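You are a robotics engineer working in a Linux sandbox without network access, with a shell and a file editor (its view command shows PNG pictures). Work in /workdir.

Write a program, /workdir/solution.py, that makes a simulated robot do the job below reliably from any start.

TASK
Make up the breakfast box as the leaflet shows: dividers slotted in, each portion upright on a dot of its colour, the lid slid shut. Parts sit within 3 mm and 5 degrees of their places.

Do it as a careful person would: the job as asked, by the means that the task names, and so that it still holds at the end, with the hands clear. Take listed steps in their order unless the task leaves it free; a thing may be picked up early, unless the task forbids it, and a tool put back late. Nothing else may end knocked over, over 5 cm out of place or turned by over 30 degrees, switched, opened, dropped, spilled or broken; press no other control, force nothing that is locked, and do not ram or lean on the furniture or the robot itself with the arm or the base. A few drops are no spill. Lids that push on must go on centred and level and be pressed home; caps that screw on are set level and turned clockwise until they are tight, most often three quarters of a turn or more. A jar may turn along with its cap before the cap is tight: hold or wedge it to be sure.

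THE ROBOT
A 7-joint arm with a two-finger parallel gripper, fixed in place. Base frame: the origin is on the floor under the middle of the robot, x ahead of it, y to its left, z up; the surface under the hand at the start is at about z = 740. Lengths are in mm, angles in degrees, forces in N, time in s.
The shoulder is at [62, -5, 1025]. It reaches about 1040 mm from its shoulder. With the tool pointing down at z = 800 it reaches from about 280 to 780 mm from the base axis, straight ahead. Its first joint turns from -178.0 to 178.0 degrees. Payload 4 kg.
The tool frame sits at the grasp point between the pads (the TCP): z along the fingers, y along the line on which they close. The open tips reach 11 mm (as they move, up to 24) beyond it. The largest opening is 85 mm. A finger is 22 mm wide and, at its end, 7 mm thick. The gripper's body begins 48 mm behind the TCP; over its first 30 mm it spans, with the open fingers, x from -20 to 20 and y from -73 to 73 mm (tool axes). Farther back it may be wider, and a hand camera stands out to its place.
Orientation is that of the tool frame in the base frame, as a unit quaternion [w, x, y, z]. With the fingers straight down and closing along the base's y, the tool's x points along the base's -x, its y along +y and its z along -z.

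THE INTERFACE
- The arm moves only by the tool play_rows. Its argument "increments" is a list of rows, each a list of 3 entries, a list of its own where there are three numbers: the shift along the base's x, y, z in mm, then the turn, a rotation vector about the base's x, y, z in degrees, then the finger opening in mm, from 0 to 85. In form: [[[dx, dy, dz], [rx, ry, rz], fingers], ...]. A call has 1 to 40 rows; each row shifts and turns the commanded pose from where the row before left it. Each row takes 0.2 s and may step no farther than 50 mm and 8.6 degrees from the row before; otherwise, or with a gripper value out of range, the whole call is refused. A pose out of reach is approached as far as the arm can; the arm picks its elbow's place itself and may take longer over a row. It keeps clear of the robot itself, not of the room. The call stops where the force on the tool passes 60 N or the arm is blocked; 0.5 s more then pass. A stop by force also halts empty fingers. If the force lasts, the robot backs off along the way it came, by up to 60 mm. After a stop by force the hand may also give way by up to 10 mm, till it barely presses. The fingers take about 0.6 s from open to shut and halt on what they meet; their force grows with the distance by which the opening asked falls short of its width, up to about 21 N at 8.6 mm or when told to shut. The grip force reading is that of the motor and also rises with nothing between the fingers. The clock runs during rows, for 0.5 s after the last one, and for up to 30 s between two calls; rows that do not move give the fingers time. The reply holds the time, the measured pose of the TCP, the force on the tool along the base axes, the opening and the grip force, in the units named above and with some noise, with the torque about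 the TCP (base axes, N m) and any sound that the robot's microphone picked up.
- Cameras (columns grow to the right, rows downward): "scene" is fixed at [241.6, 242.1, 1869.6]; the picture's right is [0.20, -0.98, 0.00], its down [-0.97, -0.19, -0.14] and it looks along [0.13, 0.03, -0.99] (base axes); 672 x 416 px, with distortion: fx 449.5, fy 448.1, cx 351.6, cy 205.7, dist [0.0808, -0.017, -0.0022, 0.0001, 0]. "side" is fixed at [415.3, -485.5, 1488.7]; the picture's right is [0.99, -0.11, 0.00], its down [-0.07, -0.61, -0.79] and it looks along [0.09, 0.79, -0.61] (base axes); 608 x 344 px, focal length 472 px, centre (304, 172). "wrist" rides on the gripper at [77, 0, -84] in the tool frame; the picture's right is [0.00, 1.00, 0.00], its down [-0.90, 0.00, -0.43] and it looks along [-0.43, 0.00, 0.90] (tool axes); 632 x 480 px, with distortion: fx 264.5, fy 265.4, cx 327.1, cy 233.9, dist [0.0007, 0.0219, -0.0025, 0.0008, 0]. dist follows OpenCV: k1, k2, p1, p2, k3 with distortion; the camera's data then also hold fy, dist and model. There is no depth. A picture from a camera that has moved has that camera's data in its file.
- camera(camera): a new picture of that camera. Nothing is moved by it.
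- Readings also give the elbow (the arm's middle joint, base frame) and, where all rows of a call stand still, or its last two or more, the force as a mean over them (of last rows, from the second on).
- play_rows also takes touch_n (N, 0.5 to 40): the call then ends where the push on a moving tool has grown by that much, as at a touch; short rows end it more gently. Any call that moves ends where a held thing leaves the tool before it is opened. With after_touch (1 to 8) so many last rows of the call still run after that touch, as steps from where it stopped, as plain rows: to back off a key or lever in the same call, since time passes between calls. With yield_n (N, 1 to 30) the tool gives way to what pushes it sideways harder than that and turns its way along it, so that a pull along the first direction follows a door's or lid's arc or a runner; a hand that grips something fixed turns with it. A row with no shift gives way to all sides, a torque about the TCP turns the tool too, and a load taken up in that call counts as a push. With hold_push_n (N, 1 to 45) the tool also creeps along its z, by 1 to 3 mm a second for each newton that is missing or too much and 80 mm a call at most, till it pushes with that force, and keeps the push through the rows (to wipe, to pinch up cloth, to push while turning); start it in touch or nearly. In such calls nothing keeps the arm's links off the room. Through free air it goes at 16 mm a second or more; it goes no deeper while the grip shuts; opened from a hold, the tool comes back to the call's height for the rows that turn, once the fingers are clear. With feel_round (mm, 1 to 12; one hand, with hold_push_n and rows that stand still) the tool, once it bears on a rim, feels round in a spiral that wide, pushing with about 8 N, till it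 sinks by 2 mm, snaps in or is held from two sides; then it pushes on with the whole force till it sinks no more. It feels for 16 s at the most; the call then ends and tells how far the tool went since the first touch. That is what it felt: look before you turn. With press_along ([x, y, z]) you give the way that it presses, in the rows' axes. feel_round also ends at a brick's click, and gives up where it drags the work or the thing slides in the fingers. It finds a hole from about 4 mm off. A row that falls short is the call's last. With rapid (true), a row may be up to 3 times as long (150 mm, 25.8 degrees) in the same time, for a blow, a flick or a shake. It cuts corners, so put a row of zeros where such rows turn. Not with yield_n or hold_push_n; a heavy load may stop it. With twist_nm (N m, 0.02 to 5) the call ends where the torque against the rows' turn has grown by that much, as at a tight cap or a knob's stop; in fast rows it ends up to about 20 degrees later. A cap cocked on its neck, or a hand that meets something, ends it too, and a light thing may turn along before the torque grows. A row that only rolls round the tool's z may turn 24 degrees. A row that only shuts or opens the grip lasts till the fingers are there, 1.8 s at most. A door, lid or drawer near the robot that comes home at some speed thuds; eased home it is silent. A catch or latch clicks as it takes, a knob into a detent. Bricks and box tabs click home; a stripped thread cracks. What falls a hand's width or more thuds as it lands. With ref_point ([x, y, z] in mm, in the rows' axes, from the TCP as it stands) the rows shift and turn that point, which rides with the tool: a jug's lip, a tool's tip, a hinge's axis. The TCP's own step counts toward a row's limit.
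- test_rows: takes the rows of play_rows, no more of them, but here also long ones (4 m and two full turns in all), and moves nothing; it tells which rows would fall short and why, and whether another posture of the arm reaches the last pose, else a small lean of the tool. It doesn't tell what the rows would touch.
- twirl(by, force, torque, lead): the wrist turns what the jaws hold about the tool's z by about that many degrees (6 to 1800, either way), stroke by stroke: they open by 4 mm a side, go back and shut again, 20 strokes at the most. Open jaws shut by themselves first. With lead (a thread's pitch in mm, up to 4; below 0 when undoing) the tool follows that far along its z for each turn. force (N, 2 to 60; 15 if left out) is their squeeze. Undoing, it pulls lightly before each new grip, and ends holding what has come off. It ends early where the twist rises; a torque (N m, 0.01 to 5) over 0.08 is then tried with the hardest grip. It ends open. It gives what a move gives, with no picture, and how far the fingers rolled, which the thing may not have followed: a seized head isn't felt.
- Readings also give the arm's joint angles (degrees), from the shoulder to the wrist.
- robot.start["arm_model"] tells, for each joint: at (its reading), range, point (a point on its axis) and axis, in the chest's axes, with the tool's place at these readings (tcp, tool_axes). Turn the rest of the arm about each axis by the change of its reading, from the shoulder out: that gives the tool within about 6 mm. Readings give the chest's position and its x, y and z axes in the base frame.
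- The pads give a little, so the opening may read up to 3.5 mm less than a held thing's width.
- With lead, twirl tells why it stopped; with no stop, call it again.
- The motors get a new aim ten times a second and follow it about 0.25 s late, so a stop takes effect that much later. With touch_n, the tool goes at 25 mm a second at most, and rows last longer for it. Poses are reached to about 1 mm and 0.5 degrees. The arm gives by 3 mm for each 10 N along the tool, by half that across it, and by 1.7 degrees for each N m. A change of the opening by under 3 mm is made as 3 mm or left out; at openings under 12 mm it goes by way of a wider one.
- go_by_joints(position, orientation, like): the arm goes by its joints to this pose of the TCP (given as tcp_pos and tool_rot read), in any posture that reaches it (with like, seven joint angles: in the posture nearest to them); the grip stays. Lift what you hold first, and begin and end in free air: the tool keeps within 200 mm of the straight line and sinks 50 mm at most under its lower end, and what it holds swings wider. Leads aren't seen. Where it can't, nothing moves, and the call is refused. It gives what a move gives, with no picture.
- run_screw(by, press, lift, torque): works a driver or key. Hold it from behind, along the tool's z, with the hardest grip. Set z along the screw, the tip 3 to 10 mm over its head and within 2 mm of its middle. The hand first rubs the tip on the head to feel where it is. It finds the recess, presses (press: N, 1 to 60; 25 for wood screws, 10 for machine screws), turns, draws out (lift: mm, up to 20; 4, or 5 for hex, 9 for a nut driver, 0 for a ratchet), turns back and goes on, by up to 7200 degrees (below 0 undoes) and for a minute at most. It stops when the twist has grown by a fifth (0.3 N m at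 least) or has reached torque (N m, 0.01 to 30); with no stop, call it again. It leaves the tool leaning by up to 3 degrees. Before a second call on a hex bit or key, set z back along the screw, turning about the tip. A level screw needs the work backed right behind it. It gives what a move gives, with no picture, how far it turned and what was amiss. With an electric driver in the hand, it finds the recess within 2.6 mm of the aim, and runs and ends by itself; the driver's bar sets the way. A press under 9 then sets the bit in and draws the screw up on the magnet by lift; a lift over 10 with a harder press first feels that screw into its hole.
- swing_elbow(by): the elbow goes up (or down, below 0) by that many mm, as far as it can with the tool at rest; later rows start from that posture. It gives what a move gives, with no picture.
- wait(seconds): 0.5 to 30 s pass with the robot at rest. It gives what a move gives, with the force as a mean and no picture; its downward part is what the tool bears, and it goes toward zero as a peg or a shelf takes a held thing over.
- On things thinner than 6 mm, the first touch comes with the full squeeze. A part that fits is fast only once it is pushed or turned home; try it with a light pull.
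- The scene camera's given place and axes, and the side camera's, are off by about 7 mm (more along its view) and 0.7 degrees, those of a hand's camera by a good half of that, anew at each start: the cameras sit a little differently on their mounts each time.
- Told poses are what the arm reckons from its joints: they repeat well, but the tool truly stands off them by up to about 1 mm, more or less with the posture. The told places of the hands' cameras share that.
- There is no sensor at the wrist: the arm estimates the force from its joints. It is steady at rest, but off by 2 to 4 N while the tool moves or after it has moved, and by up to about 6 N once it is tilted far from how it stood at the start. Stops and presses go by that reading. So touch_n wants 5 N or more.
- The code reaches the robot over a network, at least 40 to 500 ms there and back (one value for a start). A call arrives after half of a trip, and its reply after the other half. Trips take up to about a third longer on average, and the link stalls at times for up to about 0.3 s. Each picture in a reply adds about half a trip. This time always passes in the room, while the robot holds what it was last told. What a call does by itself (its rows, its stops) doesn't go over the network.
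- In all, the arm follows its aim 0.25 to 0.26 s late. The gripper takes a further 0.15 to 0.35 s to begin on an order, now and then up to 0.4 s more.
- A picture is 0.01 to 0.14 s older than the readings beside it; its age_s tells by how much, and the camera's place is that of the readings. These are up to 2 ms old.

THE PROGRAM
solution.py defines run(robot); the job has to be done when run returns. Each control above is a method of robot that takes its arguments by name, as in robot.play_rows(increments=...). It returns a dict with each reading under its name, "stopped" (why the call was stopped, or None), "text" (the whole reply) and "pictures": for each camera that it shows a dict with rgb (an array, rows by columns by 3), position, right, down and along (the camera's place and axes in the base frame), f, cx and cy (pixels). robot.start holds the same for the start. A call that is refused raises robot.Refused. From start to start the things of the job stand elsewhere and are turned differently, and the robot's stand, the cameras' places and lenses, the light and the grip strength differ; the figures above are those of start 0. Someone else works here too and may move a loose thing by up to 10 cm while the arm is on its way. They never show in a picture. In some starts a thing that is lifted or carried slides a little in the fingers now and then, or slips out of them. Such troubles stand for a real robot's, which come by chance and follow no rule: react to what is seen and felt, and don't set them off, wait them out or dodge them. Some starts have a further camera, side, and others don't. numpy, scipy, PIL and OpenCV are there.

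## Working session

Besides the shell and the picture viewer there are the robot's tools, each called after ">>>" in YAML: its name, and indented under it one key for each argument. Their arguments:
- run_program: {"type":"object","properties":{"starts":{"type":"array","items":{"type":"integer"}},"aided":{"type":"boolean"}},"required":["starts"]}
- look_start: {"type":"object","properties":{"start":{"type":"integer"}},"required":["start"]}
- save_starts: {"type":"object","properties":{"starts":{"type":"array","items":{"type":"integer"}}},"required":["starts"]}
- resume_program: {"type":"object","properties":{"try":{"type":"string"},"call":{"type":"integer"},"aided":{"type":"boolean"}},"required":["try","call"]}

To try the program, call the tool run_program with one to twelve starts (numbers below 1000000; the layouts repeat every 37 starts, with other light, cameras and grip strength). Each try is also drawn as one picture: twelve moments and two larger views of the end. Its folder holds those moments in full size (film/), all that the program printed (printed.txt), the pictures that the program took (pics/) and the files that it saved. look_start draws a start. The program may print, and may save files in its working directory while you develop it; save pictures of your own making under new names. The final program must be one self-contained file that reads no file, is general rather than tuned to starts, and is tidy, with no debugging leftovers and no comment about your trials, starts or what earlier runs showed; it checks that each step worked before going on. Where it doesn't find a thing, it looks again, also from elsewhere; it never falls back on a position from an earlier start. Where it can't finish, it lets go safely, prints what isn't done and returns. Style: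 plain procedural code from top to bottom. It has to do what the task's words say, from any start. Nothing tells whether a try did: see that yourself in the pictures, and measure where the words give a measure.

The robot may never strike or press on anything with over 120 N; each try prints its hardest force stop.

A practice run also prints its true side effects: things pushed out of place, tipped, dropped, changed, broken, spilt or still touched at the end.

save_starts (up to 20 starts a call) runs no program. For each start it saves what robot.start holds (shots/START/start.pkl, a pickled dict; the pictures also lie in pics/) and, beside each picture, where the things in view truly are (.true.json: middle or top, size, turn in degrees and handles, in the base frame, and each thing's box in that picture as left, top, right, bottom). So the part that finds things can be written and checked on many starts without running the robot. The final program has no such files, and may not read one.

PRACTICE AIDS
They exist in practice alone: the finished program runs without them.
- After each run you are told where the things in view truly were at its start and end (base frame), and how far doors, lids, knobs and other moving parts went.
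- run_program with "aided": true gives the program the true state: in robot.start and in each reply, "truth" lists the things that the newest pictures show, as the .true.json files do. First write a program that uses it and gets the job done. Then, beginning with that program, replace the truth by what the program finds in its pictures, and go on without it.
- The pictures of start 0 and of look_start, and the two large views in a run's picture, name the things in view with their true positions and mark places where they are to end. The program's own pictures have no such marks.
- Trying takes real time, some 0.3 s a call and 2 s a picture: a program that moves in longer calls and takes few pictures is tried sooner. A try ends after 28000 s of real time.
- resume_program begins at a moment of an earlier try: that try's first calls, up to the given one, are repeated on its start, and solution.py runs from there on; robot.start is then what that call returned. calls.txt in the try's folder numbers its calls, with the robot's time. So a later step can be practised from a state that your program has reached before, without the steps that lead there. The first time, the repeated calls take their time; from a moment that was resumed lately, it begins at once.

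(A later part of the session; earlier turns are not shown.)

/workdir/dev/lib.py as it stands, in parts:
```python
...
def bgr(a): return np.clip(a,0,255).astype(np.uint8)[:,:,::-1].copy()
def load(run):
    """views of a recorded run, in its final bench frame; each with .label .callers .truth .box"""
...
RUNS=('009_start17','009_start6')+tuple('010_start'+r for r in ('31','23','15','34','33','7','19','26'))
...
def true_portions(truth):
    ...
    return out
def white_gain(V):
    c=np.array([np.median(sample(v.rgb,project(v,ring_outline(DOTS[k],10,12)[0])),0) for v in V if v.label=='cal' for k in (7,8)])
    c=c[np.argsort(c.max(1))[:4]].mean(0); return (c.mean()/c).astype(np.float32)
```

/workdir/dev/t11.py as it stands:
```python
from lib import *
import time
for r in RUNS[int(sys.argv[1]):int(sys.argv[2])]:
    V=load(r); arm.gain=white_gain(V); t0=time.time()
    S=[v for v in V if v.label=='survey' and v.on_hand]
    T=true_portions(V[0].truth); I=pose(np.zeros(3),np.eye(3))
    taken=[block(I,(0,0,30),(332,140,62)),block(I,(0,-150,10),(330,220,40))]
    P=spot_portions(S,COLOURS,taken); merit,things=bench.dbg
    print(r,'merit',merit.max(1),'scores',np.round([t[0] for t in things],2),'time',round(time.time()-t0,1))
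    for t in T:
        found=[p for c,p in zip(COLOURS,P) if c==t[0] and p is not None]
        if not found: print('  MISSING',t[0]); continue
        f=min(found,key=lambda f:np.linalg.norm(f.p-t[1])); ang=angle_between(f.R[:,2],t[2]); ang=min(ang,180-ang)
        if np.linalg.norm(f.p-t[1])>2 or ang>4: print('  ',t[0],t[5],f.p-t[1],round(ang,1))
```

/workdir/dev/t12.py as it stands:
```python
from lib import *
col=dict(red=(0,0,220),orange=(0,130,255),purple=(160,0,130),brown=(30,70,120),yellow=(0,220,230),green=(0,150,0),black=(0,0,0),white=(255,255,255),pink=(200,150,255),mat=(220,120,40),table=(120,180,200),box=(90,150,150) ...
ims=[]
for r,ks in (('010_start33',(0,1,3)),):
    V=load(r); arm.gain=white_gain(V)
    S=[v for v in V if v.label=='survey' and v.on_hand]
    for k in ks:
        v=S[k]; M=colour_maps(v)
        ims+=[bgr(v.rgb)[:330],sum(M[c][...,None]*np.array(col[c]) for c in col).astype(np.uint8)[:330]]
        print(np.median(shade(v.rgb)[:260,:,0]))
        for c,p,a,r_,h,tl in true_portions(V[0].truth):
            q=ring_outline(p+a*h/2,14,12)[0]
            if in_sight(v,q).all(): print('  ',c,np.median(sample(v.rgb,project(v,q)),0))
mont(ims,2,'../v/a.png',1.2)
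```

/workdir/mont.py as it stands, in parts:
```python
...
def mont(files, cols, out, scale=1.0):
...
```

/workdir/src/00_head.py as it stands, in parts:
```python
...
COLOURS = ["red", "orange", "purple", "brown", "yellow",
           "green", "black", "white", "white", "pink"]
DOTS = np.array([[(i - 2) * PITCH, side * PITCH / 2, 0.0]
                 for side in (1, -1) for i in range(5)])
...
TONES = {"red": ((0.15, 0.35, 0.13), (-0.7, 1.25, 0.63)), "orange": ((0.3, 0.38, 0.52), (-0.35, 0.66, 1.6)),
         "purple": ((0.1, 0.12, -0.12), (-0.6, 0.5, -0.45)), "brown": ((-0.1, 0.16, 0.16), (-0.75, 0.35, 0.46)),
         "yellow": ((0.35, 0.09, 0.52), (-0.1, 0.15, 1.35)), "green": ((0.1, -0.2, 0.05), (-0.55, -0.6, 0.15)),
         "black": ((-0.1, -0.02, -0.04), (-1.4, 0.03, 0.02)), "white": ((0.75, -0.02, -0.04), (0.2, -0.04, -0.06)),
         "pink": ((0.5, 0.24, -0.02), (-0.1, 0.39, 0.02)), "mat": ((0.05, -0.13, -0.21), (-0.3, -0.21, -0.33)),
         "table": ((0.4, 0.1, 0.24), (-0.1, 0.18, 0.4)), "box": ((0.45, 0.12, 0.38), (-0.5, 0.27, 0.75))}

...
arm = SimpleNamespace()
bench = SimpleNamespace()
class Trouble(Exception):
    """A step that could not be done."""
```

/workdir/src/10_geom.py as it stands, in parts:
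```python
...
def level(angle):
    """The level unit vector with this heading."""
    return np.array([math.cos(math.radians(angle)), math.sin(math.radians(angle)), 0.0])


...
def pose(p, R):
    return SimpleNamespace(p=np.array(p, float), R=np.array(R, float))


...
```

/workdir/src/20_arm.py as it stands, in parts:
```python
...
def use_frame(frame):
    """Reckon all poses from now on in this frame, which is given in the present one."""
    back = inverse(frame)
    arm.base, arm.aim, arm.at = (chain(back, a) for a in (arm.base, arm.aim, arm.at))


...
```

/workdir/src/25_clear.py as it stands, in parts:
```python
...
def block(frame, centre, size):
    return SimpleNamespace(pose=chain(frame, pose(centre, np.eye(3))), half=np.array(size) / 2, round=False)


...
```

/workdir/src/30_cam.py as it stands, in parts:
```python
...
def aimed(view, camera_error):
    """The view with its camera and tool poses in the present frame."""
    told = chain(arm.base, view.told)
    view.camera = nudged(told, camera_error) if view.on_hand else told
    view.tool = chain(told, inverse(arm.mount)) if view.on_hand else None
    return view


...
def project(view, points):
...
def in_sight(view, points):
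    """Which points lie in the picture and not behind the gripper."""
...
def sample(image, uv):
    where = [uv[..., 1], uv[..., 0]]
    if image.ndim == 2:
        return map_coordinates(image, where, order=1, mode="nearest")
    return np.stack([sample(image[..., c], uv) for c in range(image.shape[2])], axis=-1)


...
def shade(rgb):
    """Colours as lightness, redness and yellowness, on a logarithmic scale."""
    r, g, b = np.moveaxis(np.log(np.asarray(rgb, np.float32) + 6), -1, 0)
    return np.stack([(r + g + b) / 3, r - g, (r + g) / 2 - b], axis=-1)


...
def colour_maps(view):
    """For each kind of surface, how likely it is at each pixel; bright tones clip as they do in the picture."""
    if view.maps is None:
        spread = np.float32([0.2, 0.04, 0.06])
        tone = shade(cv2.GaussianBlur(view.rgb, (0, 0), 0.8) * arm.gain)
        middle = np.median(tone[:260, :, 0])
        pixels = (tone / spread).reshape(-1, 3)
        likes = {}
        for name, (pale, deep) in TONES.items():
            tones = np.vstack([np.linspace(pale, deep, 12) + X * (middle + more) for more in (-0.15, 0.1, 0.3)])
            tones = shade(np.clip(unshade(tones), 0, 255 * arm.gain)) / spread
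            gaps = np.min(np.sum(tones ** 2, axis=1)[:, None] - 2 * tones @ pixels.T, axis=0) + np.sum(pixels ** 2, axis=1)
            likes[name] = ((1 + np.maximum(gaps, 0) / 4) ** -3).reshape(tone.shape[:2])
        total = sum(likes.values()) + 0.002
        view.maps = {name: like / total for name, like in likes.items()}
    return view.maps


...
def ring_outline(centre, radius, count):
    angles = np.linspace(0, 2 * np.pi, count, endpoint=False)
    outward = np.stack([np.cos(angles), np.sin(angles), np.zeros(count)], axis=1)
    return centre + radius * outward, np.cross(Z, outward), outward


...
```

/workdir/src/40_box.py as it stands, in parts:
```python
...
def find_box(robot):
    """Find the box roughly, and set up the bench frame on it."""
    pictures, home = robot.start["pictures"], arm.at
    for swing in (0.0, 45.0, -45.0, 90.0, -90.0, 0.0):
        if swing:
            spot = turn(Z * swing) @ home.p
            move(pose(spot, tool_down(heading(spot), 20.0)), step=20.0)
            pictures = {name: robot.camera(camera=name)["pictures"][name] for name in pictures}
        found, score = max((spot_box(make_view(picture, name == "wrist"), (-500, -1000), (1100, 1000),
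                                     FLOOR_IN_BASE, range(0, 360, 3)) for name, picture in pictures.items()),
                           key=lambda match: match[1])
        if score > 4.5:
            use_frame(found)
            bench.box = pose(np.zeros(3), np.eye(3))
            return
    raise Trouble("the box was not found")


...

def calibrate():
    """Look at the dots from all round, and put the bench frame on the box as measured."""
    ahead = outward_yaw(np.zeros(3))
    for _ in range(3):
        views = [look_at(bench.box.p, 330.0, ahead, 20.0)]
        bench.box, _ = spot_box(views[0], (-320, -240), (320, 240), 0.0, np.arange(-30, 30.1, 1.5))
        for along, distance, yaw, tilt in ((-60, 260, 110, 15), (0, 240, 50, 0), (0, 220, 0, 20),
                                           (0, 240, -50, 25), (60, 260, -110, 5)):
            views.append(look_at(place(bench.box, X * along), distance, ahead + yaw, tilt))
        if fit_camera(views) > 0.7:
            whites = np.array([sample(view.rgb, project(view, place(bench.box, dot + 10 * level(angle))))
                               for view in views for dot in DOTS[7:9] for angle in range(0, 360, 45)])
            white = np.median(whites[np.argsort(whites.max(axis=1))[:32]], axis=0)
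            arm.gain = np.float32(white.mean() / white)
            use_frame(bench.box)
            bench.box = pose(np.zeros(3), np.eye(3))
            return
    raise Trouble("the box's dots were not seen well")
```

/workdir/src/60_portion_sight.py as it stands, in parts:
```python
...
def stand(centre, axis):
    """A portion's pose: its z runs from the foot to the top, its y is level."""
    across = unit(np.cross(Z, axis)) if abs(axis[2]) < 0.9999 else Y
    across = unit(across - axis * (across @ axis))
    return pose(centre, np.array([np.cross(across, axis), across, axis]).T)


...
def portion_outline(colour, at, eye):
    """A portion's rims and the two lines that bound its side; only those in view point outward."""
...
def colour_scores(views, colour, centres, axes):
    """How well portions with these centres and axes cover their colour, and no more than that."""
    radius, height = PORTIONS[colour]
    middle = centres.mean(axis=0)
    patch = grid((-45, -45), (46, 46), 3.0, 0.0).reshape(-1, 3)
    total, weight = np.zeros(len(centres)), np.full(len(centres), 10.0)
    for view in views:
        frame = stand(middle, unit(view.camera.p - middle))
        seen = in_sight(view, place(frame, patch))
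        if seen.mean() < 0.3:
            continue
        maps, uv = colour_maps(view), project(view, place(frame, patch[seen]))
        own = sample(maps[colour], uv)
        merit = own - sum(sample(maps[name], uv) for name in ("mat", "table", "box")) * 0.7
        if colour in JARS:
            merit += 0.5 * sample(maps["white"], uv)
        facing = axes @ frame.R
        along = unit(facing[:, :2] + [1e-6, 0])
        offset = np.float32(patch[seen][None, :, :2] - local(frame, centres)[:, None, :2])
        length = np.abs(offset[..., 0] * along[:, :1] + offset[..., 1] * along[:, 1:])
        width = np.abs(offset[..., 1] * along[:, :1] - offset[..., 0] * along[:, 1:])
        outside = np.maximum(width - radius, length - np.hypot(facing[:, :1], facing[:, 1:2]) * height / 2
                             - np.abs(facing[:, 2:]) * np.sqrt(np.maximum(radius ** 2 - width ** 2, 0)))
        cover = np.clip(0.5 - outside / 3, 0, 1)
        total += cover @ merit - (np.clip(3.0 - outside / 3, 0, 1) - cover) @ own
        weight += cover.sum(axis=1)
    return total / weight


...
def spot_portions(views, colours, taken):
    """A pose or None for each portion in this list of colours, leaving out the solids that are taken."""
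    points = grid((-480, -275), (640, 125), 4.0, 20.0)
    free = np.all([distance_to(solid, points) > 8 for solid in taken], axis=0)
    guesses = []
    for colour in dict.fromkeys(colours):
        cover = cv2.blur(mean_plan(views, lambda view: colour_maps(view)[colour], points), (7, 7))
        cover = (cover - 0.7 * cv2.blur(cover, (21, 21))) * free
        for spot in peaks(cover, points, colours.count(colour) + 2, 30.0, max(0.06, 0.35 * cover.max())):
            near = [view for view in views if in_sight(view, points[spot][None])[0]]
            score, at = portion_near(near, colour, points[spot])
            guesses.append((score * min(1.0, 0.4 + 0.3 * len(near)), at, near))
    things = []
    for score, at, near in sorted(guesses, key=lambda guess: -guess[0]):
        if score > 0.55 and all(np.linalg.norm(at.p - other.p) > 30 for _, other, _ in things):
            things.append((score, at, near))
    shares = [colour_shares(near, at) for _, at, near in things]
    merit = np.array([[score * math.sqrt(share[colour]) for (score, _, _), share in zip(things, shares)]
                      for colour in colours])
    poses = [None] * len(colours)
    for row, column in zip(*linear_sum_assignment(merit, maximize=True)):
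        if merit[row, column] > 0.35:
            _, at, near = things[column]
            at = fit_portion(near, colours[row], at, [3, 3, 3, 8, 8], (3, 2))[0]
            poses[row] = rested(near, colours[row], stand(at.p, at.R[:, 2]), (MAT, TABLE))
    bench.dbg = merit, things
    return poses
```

View /workdir/v/a.png

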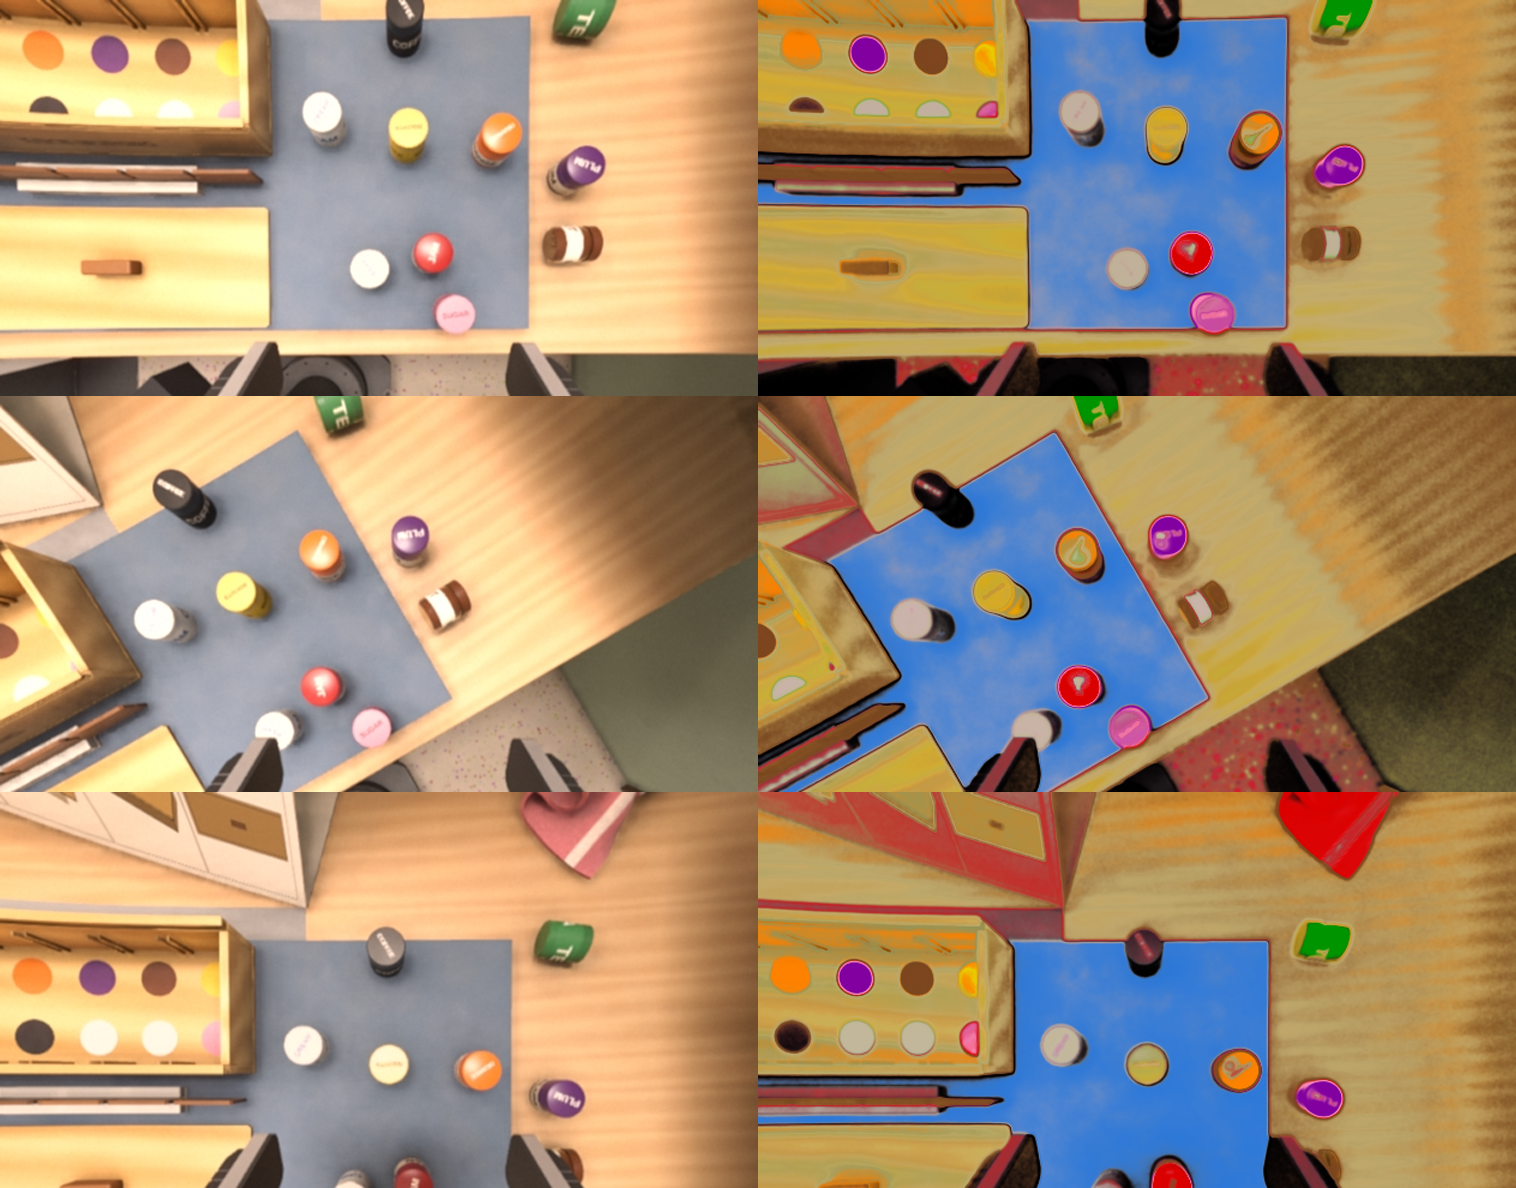

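```bash
cd /workdir/dev; cat > t13.py <<'E'
from lib import *
for r in RUNS:
    V=load(r); g=white_gain(V)
    C=[v for v in V if v.label=='cal']
    def dot(k): return np.median([sample(v.rgb,project(v,DOTS[k]+10*level(a))) for v in C for a in range(0,360,45)],0)
    D=np.array([dot(k) for k in range(10)])
    S=shade(D*g)
    print(r,'black',S[6,1:],'purple+green',S[[2,5],1:].mean(0),'dark4',S[[2,3,5,6],1:].mean(0),'sat',S[0,1]-S[5,1],'L',S[[6,7],0])
E
python3 t13.py
```

```text
Traceback (most recent call last):
  File "/workdir/dev/t13.py", line 6, in <module>
    D=np.array([dot(k) for k in range(10)])
                ~~~^^^
  File "/workdir/dev/t13.py", line 5, in dot
    def dot(k): return np.median([sample(v.rgb,project(v,DOTS[k]+10*level(a))) for v in C for a in range(0,360,45)],0)
                                  ~~~~~~^^^^^^^^^^^^^^^^^^^^^^^^^^^^^^^^^^^^^^
  File "/workdir/src/30_cam.py", line 71, in sample
    return np.stack([sample(image[..., c], uv) for c in range(image.shape[2])], axis=-1)
                     ~~~~~~^^^^^^^^^^^^^^^^^^^
  File "/workdir/src/30_cam.py", line 70, in sample
    return map_coordinates(image, where, order=1, mode="nearest")
RuntimeError: input and output rank must be > 0
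```

```bash
cd /workdir/dev; sed -i 's/def dot(k): .*/def dot(k): return np.median(np.vstack([sample(v.rgb,project(v,ring_outline(DOTS[k],10,12)[0])) for v in C]),0)/' t13.py; python3 t13.py
```

```text
009_start17 black [ 0.   -0.04] purple+green [-0.09 -0.09] dark4 [0.03 0.01] sat 1.3159785 L [4.01 5.25]
009_start6 black [ 0.02 -0.01] purple+green [-0.1  -0.07] dark4 [0.02 0.02] sat 1.2729735 L [4.12 5.4 ]
010_start31 black [-0.01 -0.06] purple+green [-0.12 -0.1 ] dark4 [ 0.   -0.01] sat 1.391644 L [3.94 5.2 ]
010_start23 black [ 0.   -0.03] purple+green [-0.13 -0.08] dark4 [-0.    0.01] sat 1.3267224 L [3.95 5.27]
010_start15 black [ 0.01 -0.01] purple+green [-0.09 -0.08] dark4 [0.03 0.03] sat 1.184834 L [4.01 5.29]
010_start34 black [-0.01 -0.08] purple+green [-0.13 -0.13] dark4 [-0.01 -0.03] sat 1.3859966 L [3.92 5.15]
010_start33 black [0.08 0.02] purple+green [-0.06 -0.02] dark4 [0.07 0.06] sat 1.2773643 L [4.49 5.52]
010_start7 black [ 0.01 -0.01] purple+green [-0.09 -0.05] dark4 [0.02 0.03] sat 1.2195373 L [4.18 5.36]
010_start19 black [ 0.02 -0.01] purple+green [-0.09 -0.05] dark4 [0.03 0.04] sat 1.2480364 L [4.11 5.4 ]
010_start26 black [ 0.03 -0.  ] purple+green [-0.08 -0.05] dark4 [0.04 0.05] sat 1.2677116 L [3.93 5.21]
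```

```bash
cd /workdir; python3 - <<'E'
s=open('src/40_box.py').read()
a=s.index('            whites = '); b=s.index('            use_frame(bench.box)')
s=s[:a]+s[b:]
s=s.replace('''            bench.box = pose(np.zeros(3), np.eye(3))
            return
    raise Trouble("the box's dots''','''            bench.box = pose(np.zeros(3), np.eye(3))
            balance_colours([aimed(view, arm.camera_error) for view in views])
            return
    raise Trouble("the box's dots''')
s=s.replace('''def calibrate():''','''def balance_colours(views):
    """Take out the camera's colour cast: the dark dots never clip, and together they are nearly grey."""
    rings = [ring_outline(dot, 10.0, 12)[0] for dot, colour in zip(DOTS, COLOURS)
             if colour in ("purple", "brown", "green", "black")]
    dark = np.mean([np.log(np.median(np.vstack([sample(view.rgb, project(view, ring)) for view in views]), axis=0))
                    for ring in rings], axis=0)
    arm.gain = np.float32(np.exp(dark.mean() - dark + [0.02, -0.005, -0.015]))


def calibrate():''')
open('src/40_box.py','w').write(s)
s=open('src/30_cam.py').read()
s=s.replace('''        for name, (pale, deep) in TONES.items():
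            tones = np.vstack([np.linspace(pale, deep, 12) + X * (middle + more) for more in (-0.15, 0.1, 0.3)])
''','''        for name, ends in TONES.items():
            tones = np.vstack([np.linspace(pale, deep, 12) + X * (middle + more)
                               for pale, deep in zip(ends[::2], ends[1::2]) for more in (-0.12, 0.12)])
''')
open('src/30_cam.py','w').write(s)
s=open('src/00_head.py').read()
s=s.replace('''"table": ((0.4, 0.1, 0.24), (-0.1, 0.18, 0.4)), "box": ((0.45, 0.12, 0.38), (-0.5, 0.27, 0.75))}''','''"wood": ((0.35, 0.11, 0.25), (-0.1, 0.18, 0.4), (0.45, 0.12, 0.38), (-0.5, 0.27, 0.75))}''')
open('src/00_head.py','w').write(s)
s=open('src/60_portion_sight.py').read()
s=s.replace('own - sum(sample(maps[name], uv) for name in ("mat", "table", "box")) * 0.7','own - 0.6 * (sample(maps["mat"], uv) + sample(maps["wood"], uv))')
open('src/60_portion_sight.py','w').write(s)
s=open('dev/lib.py').read()
s=s[:s.index('def white_gain')]+'''def white_gain(V):
    b=bench.box; bench.box=pose(np.zeros(3),np.eye(3)); balance_colours([v for v in V if v.label=='cal']); bench.box=b; return arm.gain
'''
open('dev/lib.py','w').write(s)
E
cd dev; export OMP_NUM_THREADS=1; python3 t11.py 0 5 > o1 & python3 t11.py 5 10 > o2; wait; cat o1 o2; sed -i 's/table=(120,180,200),box=(90,150,150)/wood=(120,180,200)/' t12.py; python3 t12.py >/dev/null
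```

```text
009_start17 merit [1.22 1.33 1.05 1.19 1.55 1.54 1.11 1.45 1.45 1.31] scores [1.62 1.61 1.54 1.43 1.42 1.39 1.33 1.32 1.3  1.28 1.01 0.91 0.82] time 10.7
009_start6 merit [1.25 1.1  1.03 0.97 1.36 1.52 1.1  1.45 1.45 1.57] scores [1.62 1.59 1.55 1.46 1.41 1.35 1.31 1.27 1.25 1.17 1.1  0.87] time 12.9
010_start31 merit [1.19 0.87 1.09 1.07 1.62 1.4  1.07 1.48 1.48 1.39] scores [1.64 1.54 1.51 1.49 1.37 1.35 1.29 1.27 1.23 1.19] time 12.3
010_start23 merit [1.33 1.19 1.38 1.13 1.65 1.48 1.22 1.45 1.45 1.59] scores [1.67 1.65 1.57 1.54 1.47 1.46 1.44 1.42 1.3  1.28 0.59] time 12.8
   purple 0 [-2.   -2.33 -9.2 ] 0.0
010_start15 merit [1.25 0.9  1.19 1.06 1.31 1.34 1.33 1.14 1.14 0.96] scores [1.42 1.38 1.38 1.32 1.3  1.28 1.28 1.2  1.18 1.15 0.64] time 13.5
   orange 90 [-0.43 -1.67 -1.04] 1.2
   brown 0 [-1.65 -0.78 -1.04] 0.0
   green 0 [-2.   -1.5  -1.04] 0.0
   black 0 [-0.46 -2.05 -1.04] 0.0
   pink 90 [ 0.68 -2.96 -0.54] 0.5
010_start34 merit [1.24 1.17 1.14 1.1  1.42 1.53 1.2  1.32 1.32 1.54] scores [1.63 1.59 1.52 1.52 1.41 1.34 1.32 1.29 1.28 1.26 0.72] time 12.1
   white 0 [-2.84  3.03 -0.25] 10.2
010_start33 merit [1.27 0.56 1.02 0.58 0.33 1.21 1.27 0.8  0.8  1.2 ] scores [1.43 1.42 1.41 1.32 1.24 1.14 1.08 0.93 0.81 0.73 0.65 0.64] time 11.8
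   brown 90 [ 5.41  0.96 -0.39] 1.1
  MISSING yellow
   green 90 [ 2.05  0.56 -0.89] 2.0
   black 0 [ 1.36  1.43 -0.39] 0.0
010_start7 merit [1.28 1.17 0.99 1.21 1.59 1.46 1.3  1.32 1.32 1.48] scores [1.65 1.57 1.5  1.45 1.45 1.42 1.36 1.34 1.3  1.18 0.74] time 12.4
010_start19 merit [1.28 1.18 0.95 1.02 1.45 1.41 1.1  1.45 1.45 1.56] scores [1.64 1.57 1.54 1.47 1.45 1.37 1.28 1.27 1.21 1.17 0.6 ] time 13.4
010_start26 merit [1.2  1.1  1.1  1.13 1.42 1.45 1.31 1.51 1.51 1.6 ] scores [1.65 1.56 1.55 1.54 1.51 1.4  1.3  1.28 1.26 1.21 0.73] time 9.7
```

View /workdir/v/a.png

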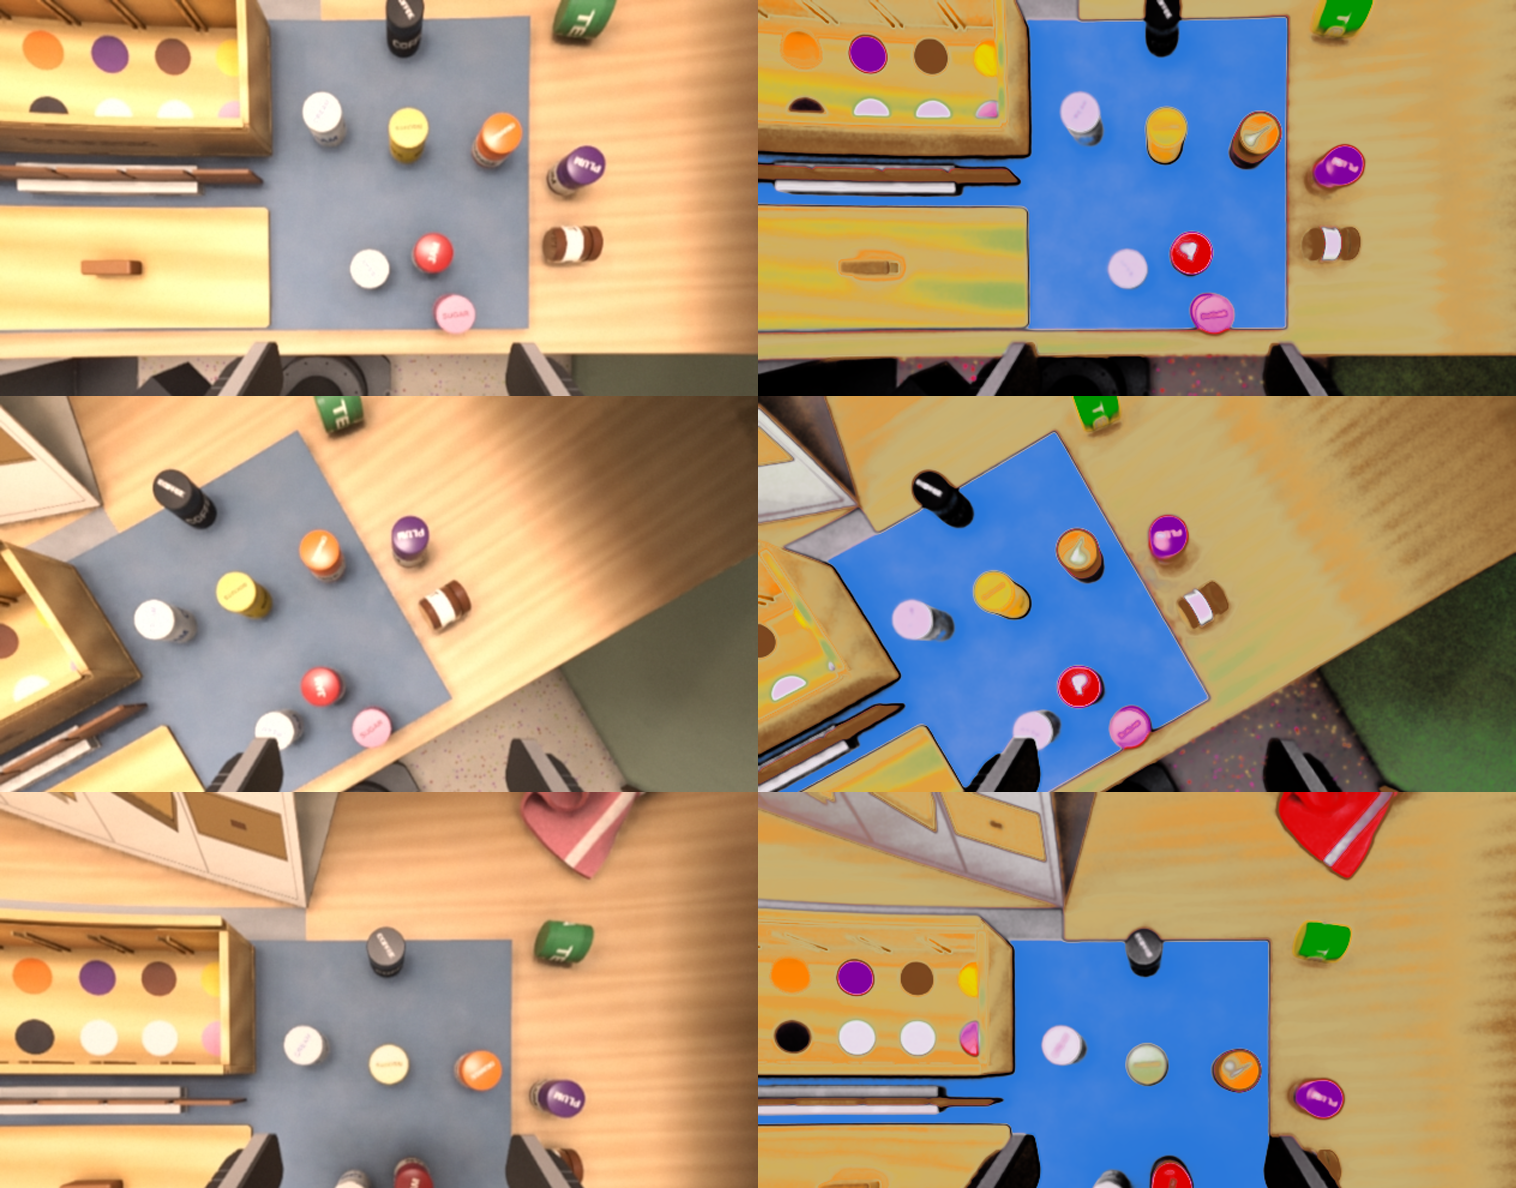

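```bash
cd /workdir; sed -i 's/for more in (-0.12, 0.12)/for more in (-0.22, 0.0)/' src/30_cam.py; sed -i 's/if merit\[row, column\] > 0.35/if merit[row, column] > 0.25/' src/60_portion_sight.py
cd dev; export OMP_NUM_THREADS=1; python3 t11.py 0 5 > o1 & python3 t11.py 5 10 > o2; wait; cat o1 o2; cat > t14.py <<'E'
from lib import *
ims=[]
for r,c in (('010_start23','purple'),('010_start34','white'),('010_start33','brown'),('010_start19','brown')):
    V=load(r); arm.gain=white_gain(V)
    S=[v for v in V if v.label=='survey' and v.on_hand]
    I=pose(np.zeros(3),np.eye(3)); taken=[block(I,(0,0,30),(332,140,62)),block(I,(0,-150,10),(330,220,40))]
    P=spot_portions(S,[c]*(1+(c=='white')),taken)
    for t in true_portions(V[0].truth):
      if t[0]==c and t[5]!=19:
        at=min(P,key=lambda p:np.linalg.norm(p.p-t[1])); print(r,t[1],at.p)
        for v in S:
            u,w=project(v,t[1]).astype(int); sc=5
            im=cv2.resize(bgr(v.rgb),None,fx=sc,fy=sc,interpolation=cv2.INTER_CUBIC)
            for a,col in ((at,(0,255,0)),(stand(t[1],t[2]),(0,0,255))):
                o=portion_outline(c,a,v.camera.p); k=o[2].any(1)&in_sight(v,o[0])
                for q in project(v,o[0][k]): cv2.circle(im,tuple(((q+.5)*sc).astype(int)),2,col,-1)
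            ims.append(cv2.getRectSubPix(im,(340,340),(int(np.clip(u,0,631)*sc),int(np.clip(w,0,479)*sc))))
mont(ims,4,'../v/a.png')
E
python3 t14.py
```

```text
009_start17 merit [1.23 1.33 1.05 1.18 1.6  1.55 0.94 1.5  1.5  1.24] scores [1.65 1.61 1.57 1.43 1.4  1.39 1.32 1.3  1.29 1.23 1.06 0.81 0.7 ] time 11.3
009_start6 merit [1.27 1.29 1.04 0.95 1.39 1.53 0.99 1.52 1.52 1.58] scores [1.63 1.59 1.59 1.48 1.44 1.41 1.36 1.27 1.25 1.17 1.12 0.86] time 12.0
010_start31 merit [1.2  0.88 1.07 0.99 1.63 1.41 0.99 1.51 1.51 1.38] scores [1.65 1.56 1.51 1.49 1.4  1.3  1.3  1.23 1.23 1.19 0.59] time 11.7
010_start23 merit [1.33 1.21 1.38 1.09 1.66 1.47 1.12 1.53 1.53 1.6 ] scores [1.68 1.65 1.61 1.54 1.49 1.47 1.45 1.37 1.31 1.27 0.68] time 11.2
   purple 0 [-2.   -2.33 -9.2 ] 0.0
010_start15 merit [1.25 0.9  1.2  1.04 1.36 1.35 1.27 1.23 1.23 0.89] scores [1.41 1.39 1.38 1.36 1.33 1.33 1.29 1.19 1.19 1.11 0.69] time 12.2
   orange 90 [-0.43 -1.67 -1.04] 1.2
   brown 0 [-1.65 -0.78 -1.04] 0.0
   green 0 [-2.   -1.5  -1.04] 0.0
   black 0 [-0.46 -2.05 -1.04] 0.0
   pink 90 [ 0.68 -2.96 -0.54] 0.5
010_start34 merit [1.26 1.2  1.15 1.08 1.45 1.52 1.12 1.44 1.44 1.51] scores [1.62 1.59 1.59 1.55 1.36 1.35 1.33 1.3  1.29 1.28 0.8 ] time 12.5
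   white 0 [-2.84  3.03 -0.25] 10.2
010_start33 merit [1.22 0.62 1.02 0.58 0.25 1.25 1.2  1.07 1.07 1.27] scores [1.46 1.39 1.39 1.34 1.29 1.23 1.19 0.99 0.75 0.7 ] time 10.6
   brown 90 [ 5.41  0.96 -0.39] 1.1
  MISSING yellow
   green 90 [ 2.05  0.56 -0.89] 2.0
   black 0 [ 1.36  1.43 -0.39] 0.0
010_start7 merit [1.28 1.19 0.99 1.19 1.64 1.47 1.24 1.42 1.42 1.49] scores [1.68 1.58 1.51 1.5  1.5  1.38 1.36 1.33 1.32 1.17 0.81] time 11.5
010_start19 merit [1.28 1.19 0.95 1.   1.52 1.41 1.05 1.53 1.53 1.55] scores [1.64 1.61 1.59 1.51 1.45 1.38 1.28 1.25 1.2  1.17 0.68] time 13.6
010_start26 merit [1.22 1.11 1.09 1.11 1.47 1.46 1.25 1.54 1.54 1.61] scores [1.66 1.6  1.58 1.55 1.55 1.37 1.31 1.27 1.25 1.22 0.78] time 10.0
010_start23 [ 243.34 -192.26   16.7 ] [ 241.34 -194.59    7.5 ]
010_start34 [233.96  28.93  14.08] [231.13  31.97  13.83]
010_start33 [ 490.26 -169.86    3.89] [ 495.67 -168.9     3.5 ]
010_start19 [ 235.11 -202.14   16.63] [ 234.19 -202.45   16.5 ]
```

View /workdir/v/a.png

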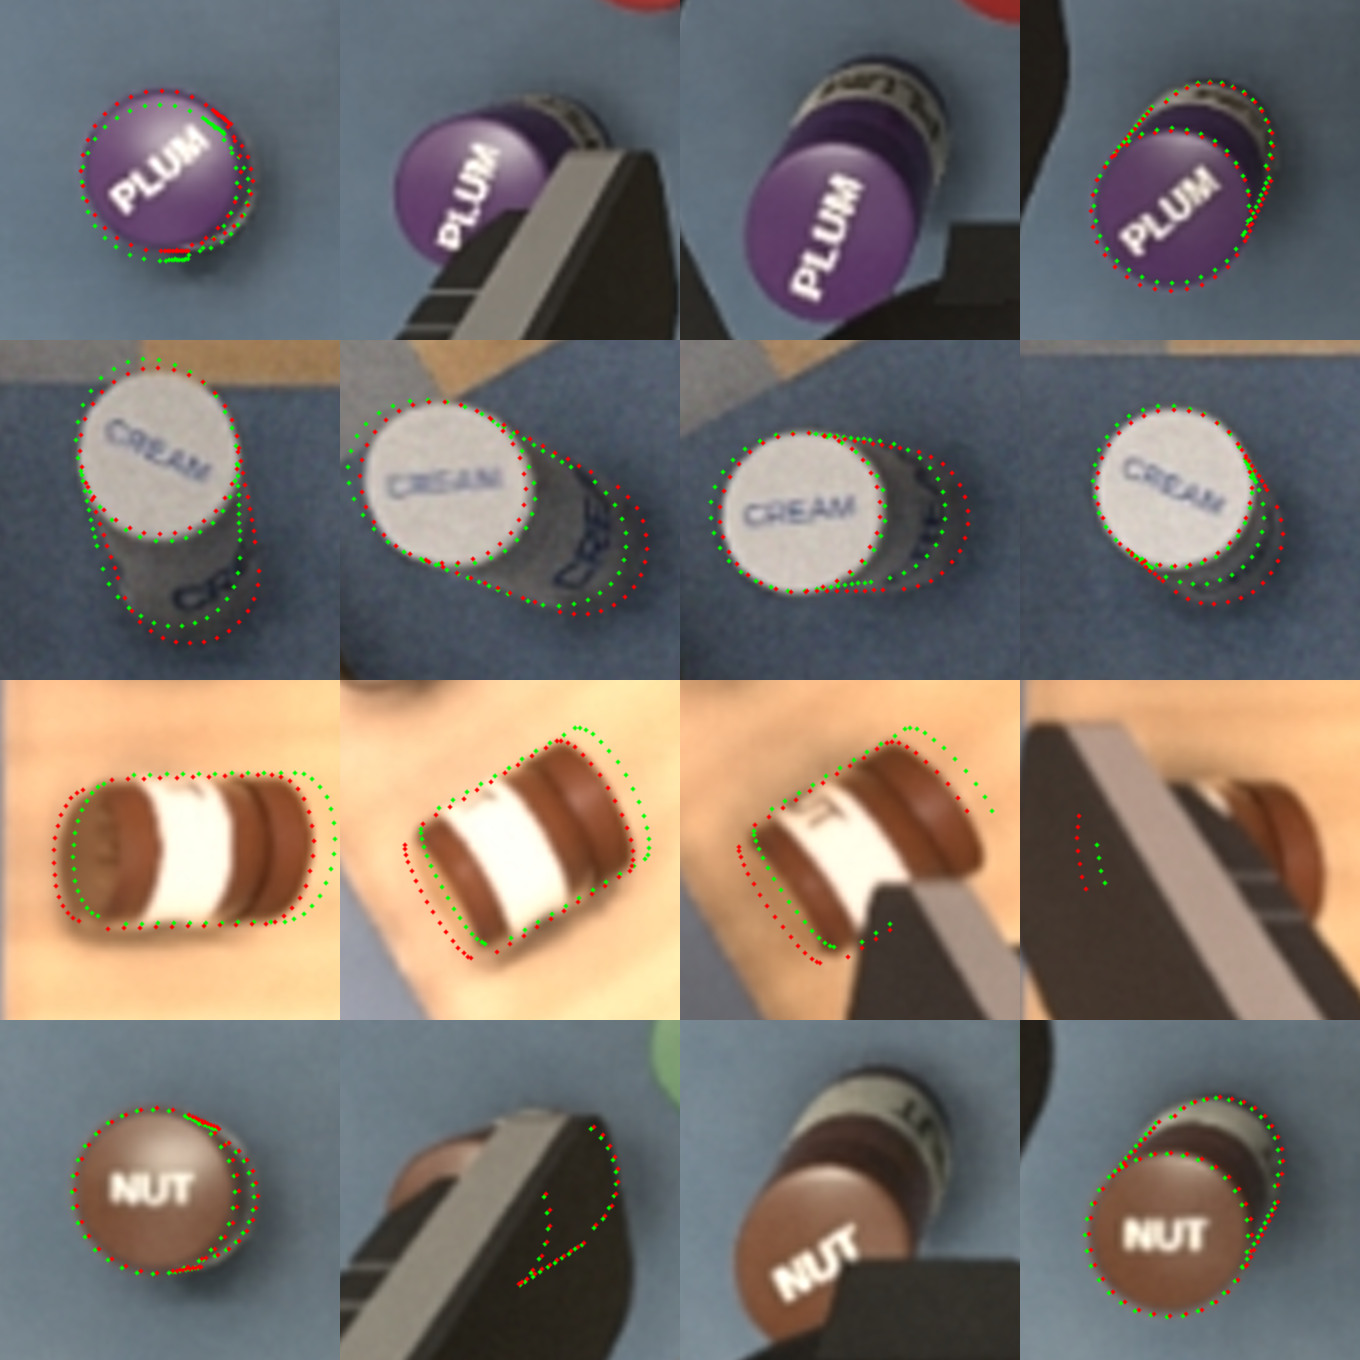

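```bash
cd /workdir; ls; wc -l src/*.py dev/*.py; cat build.sh
```

```text
__pycache__
build.sh
dev
mont.py
pics
runs
shots
solution.py
src
start0
stats_.py
v
   73 src/00_head.py
   66 src/10_geom.py
  124 src/20_arm.py
   40 src/25_clear.py
  262 src/30_cam.py
  102 src/40_box.py
  144 src/60_portion_sight.py
   46 dev/ba1.py
   46 dev/ba2.py
   48 dev/base.py
   19 dev/d1.py
   19 dev/e1.py
   11 dev/g2.py
   14 dev/g3.py
   25 dev/geo.py
   38 dev/lib.py
   27 dev/off.py
   27 dev/rec.py
   10 dev/t1.py
   35 dev/t10.py
   14 dev/t11.py
   14 dev/t12.py
    8 dev/t13.py
   18 dev/t14.py
   17 dev/t2.py
   11 dev/t3.py
    8 dev/t4.py
   11 dev/t5.py
   13 dev/t6.py
    8 dev/t7.py
   13 dev/t8.py
   11 dev/t9.py
 1322 total
#!/bin/sh
# concatenates the source parts (and optionally a dev file that overrides run) into solution.py
cd /workdir; cat src/*.py $@ > solution.py; python3 -m py_compile solution.py
```

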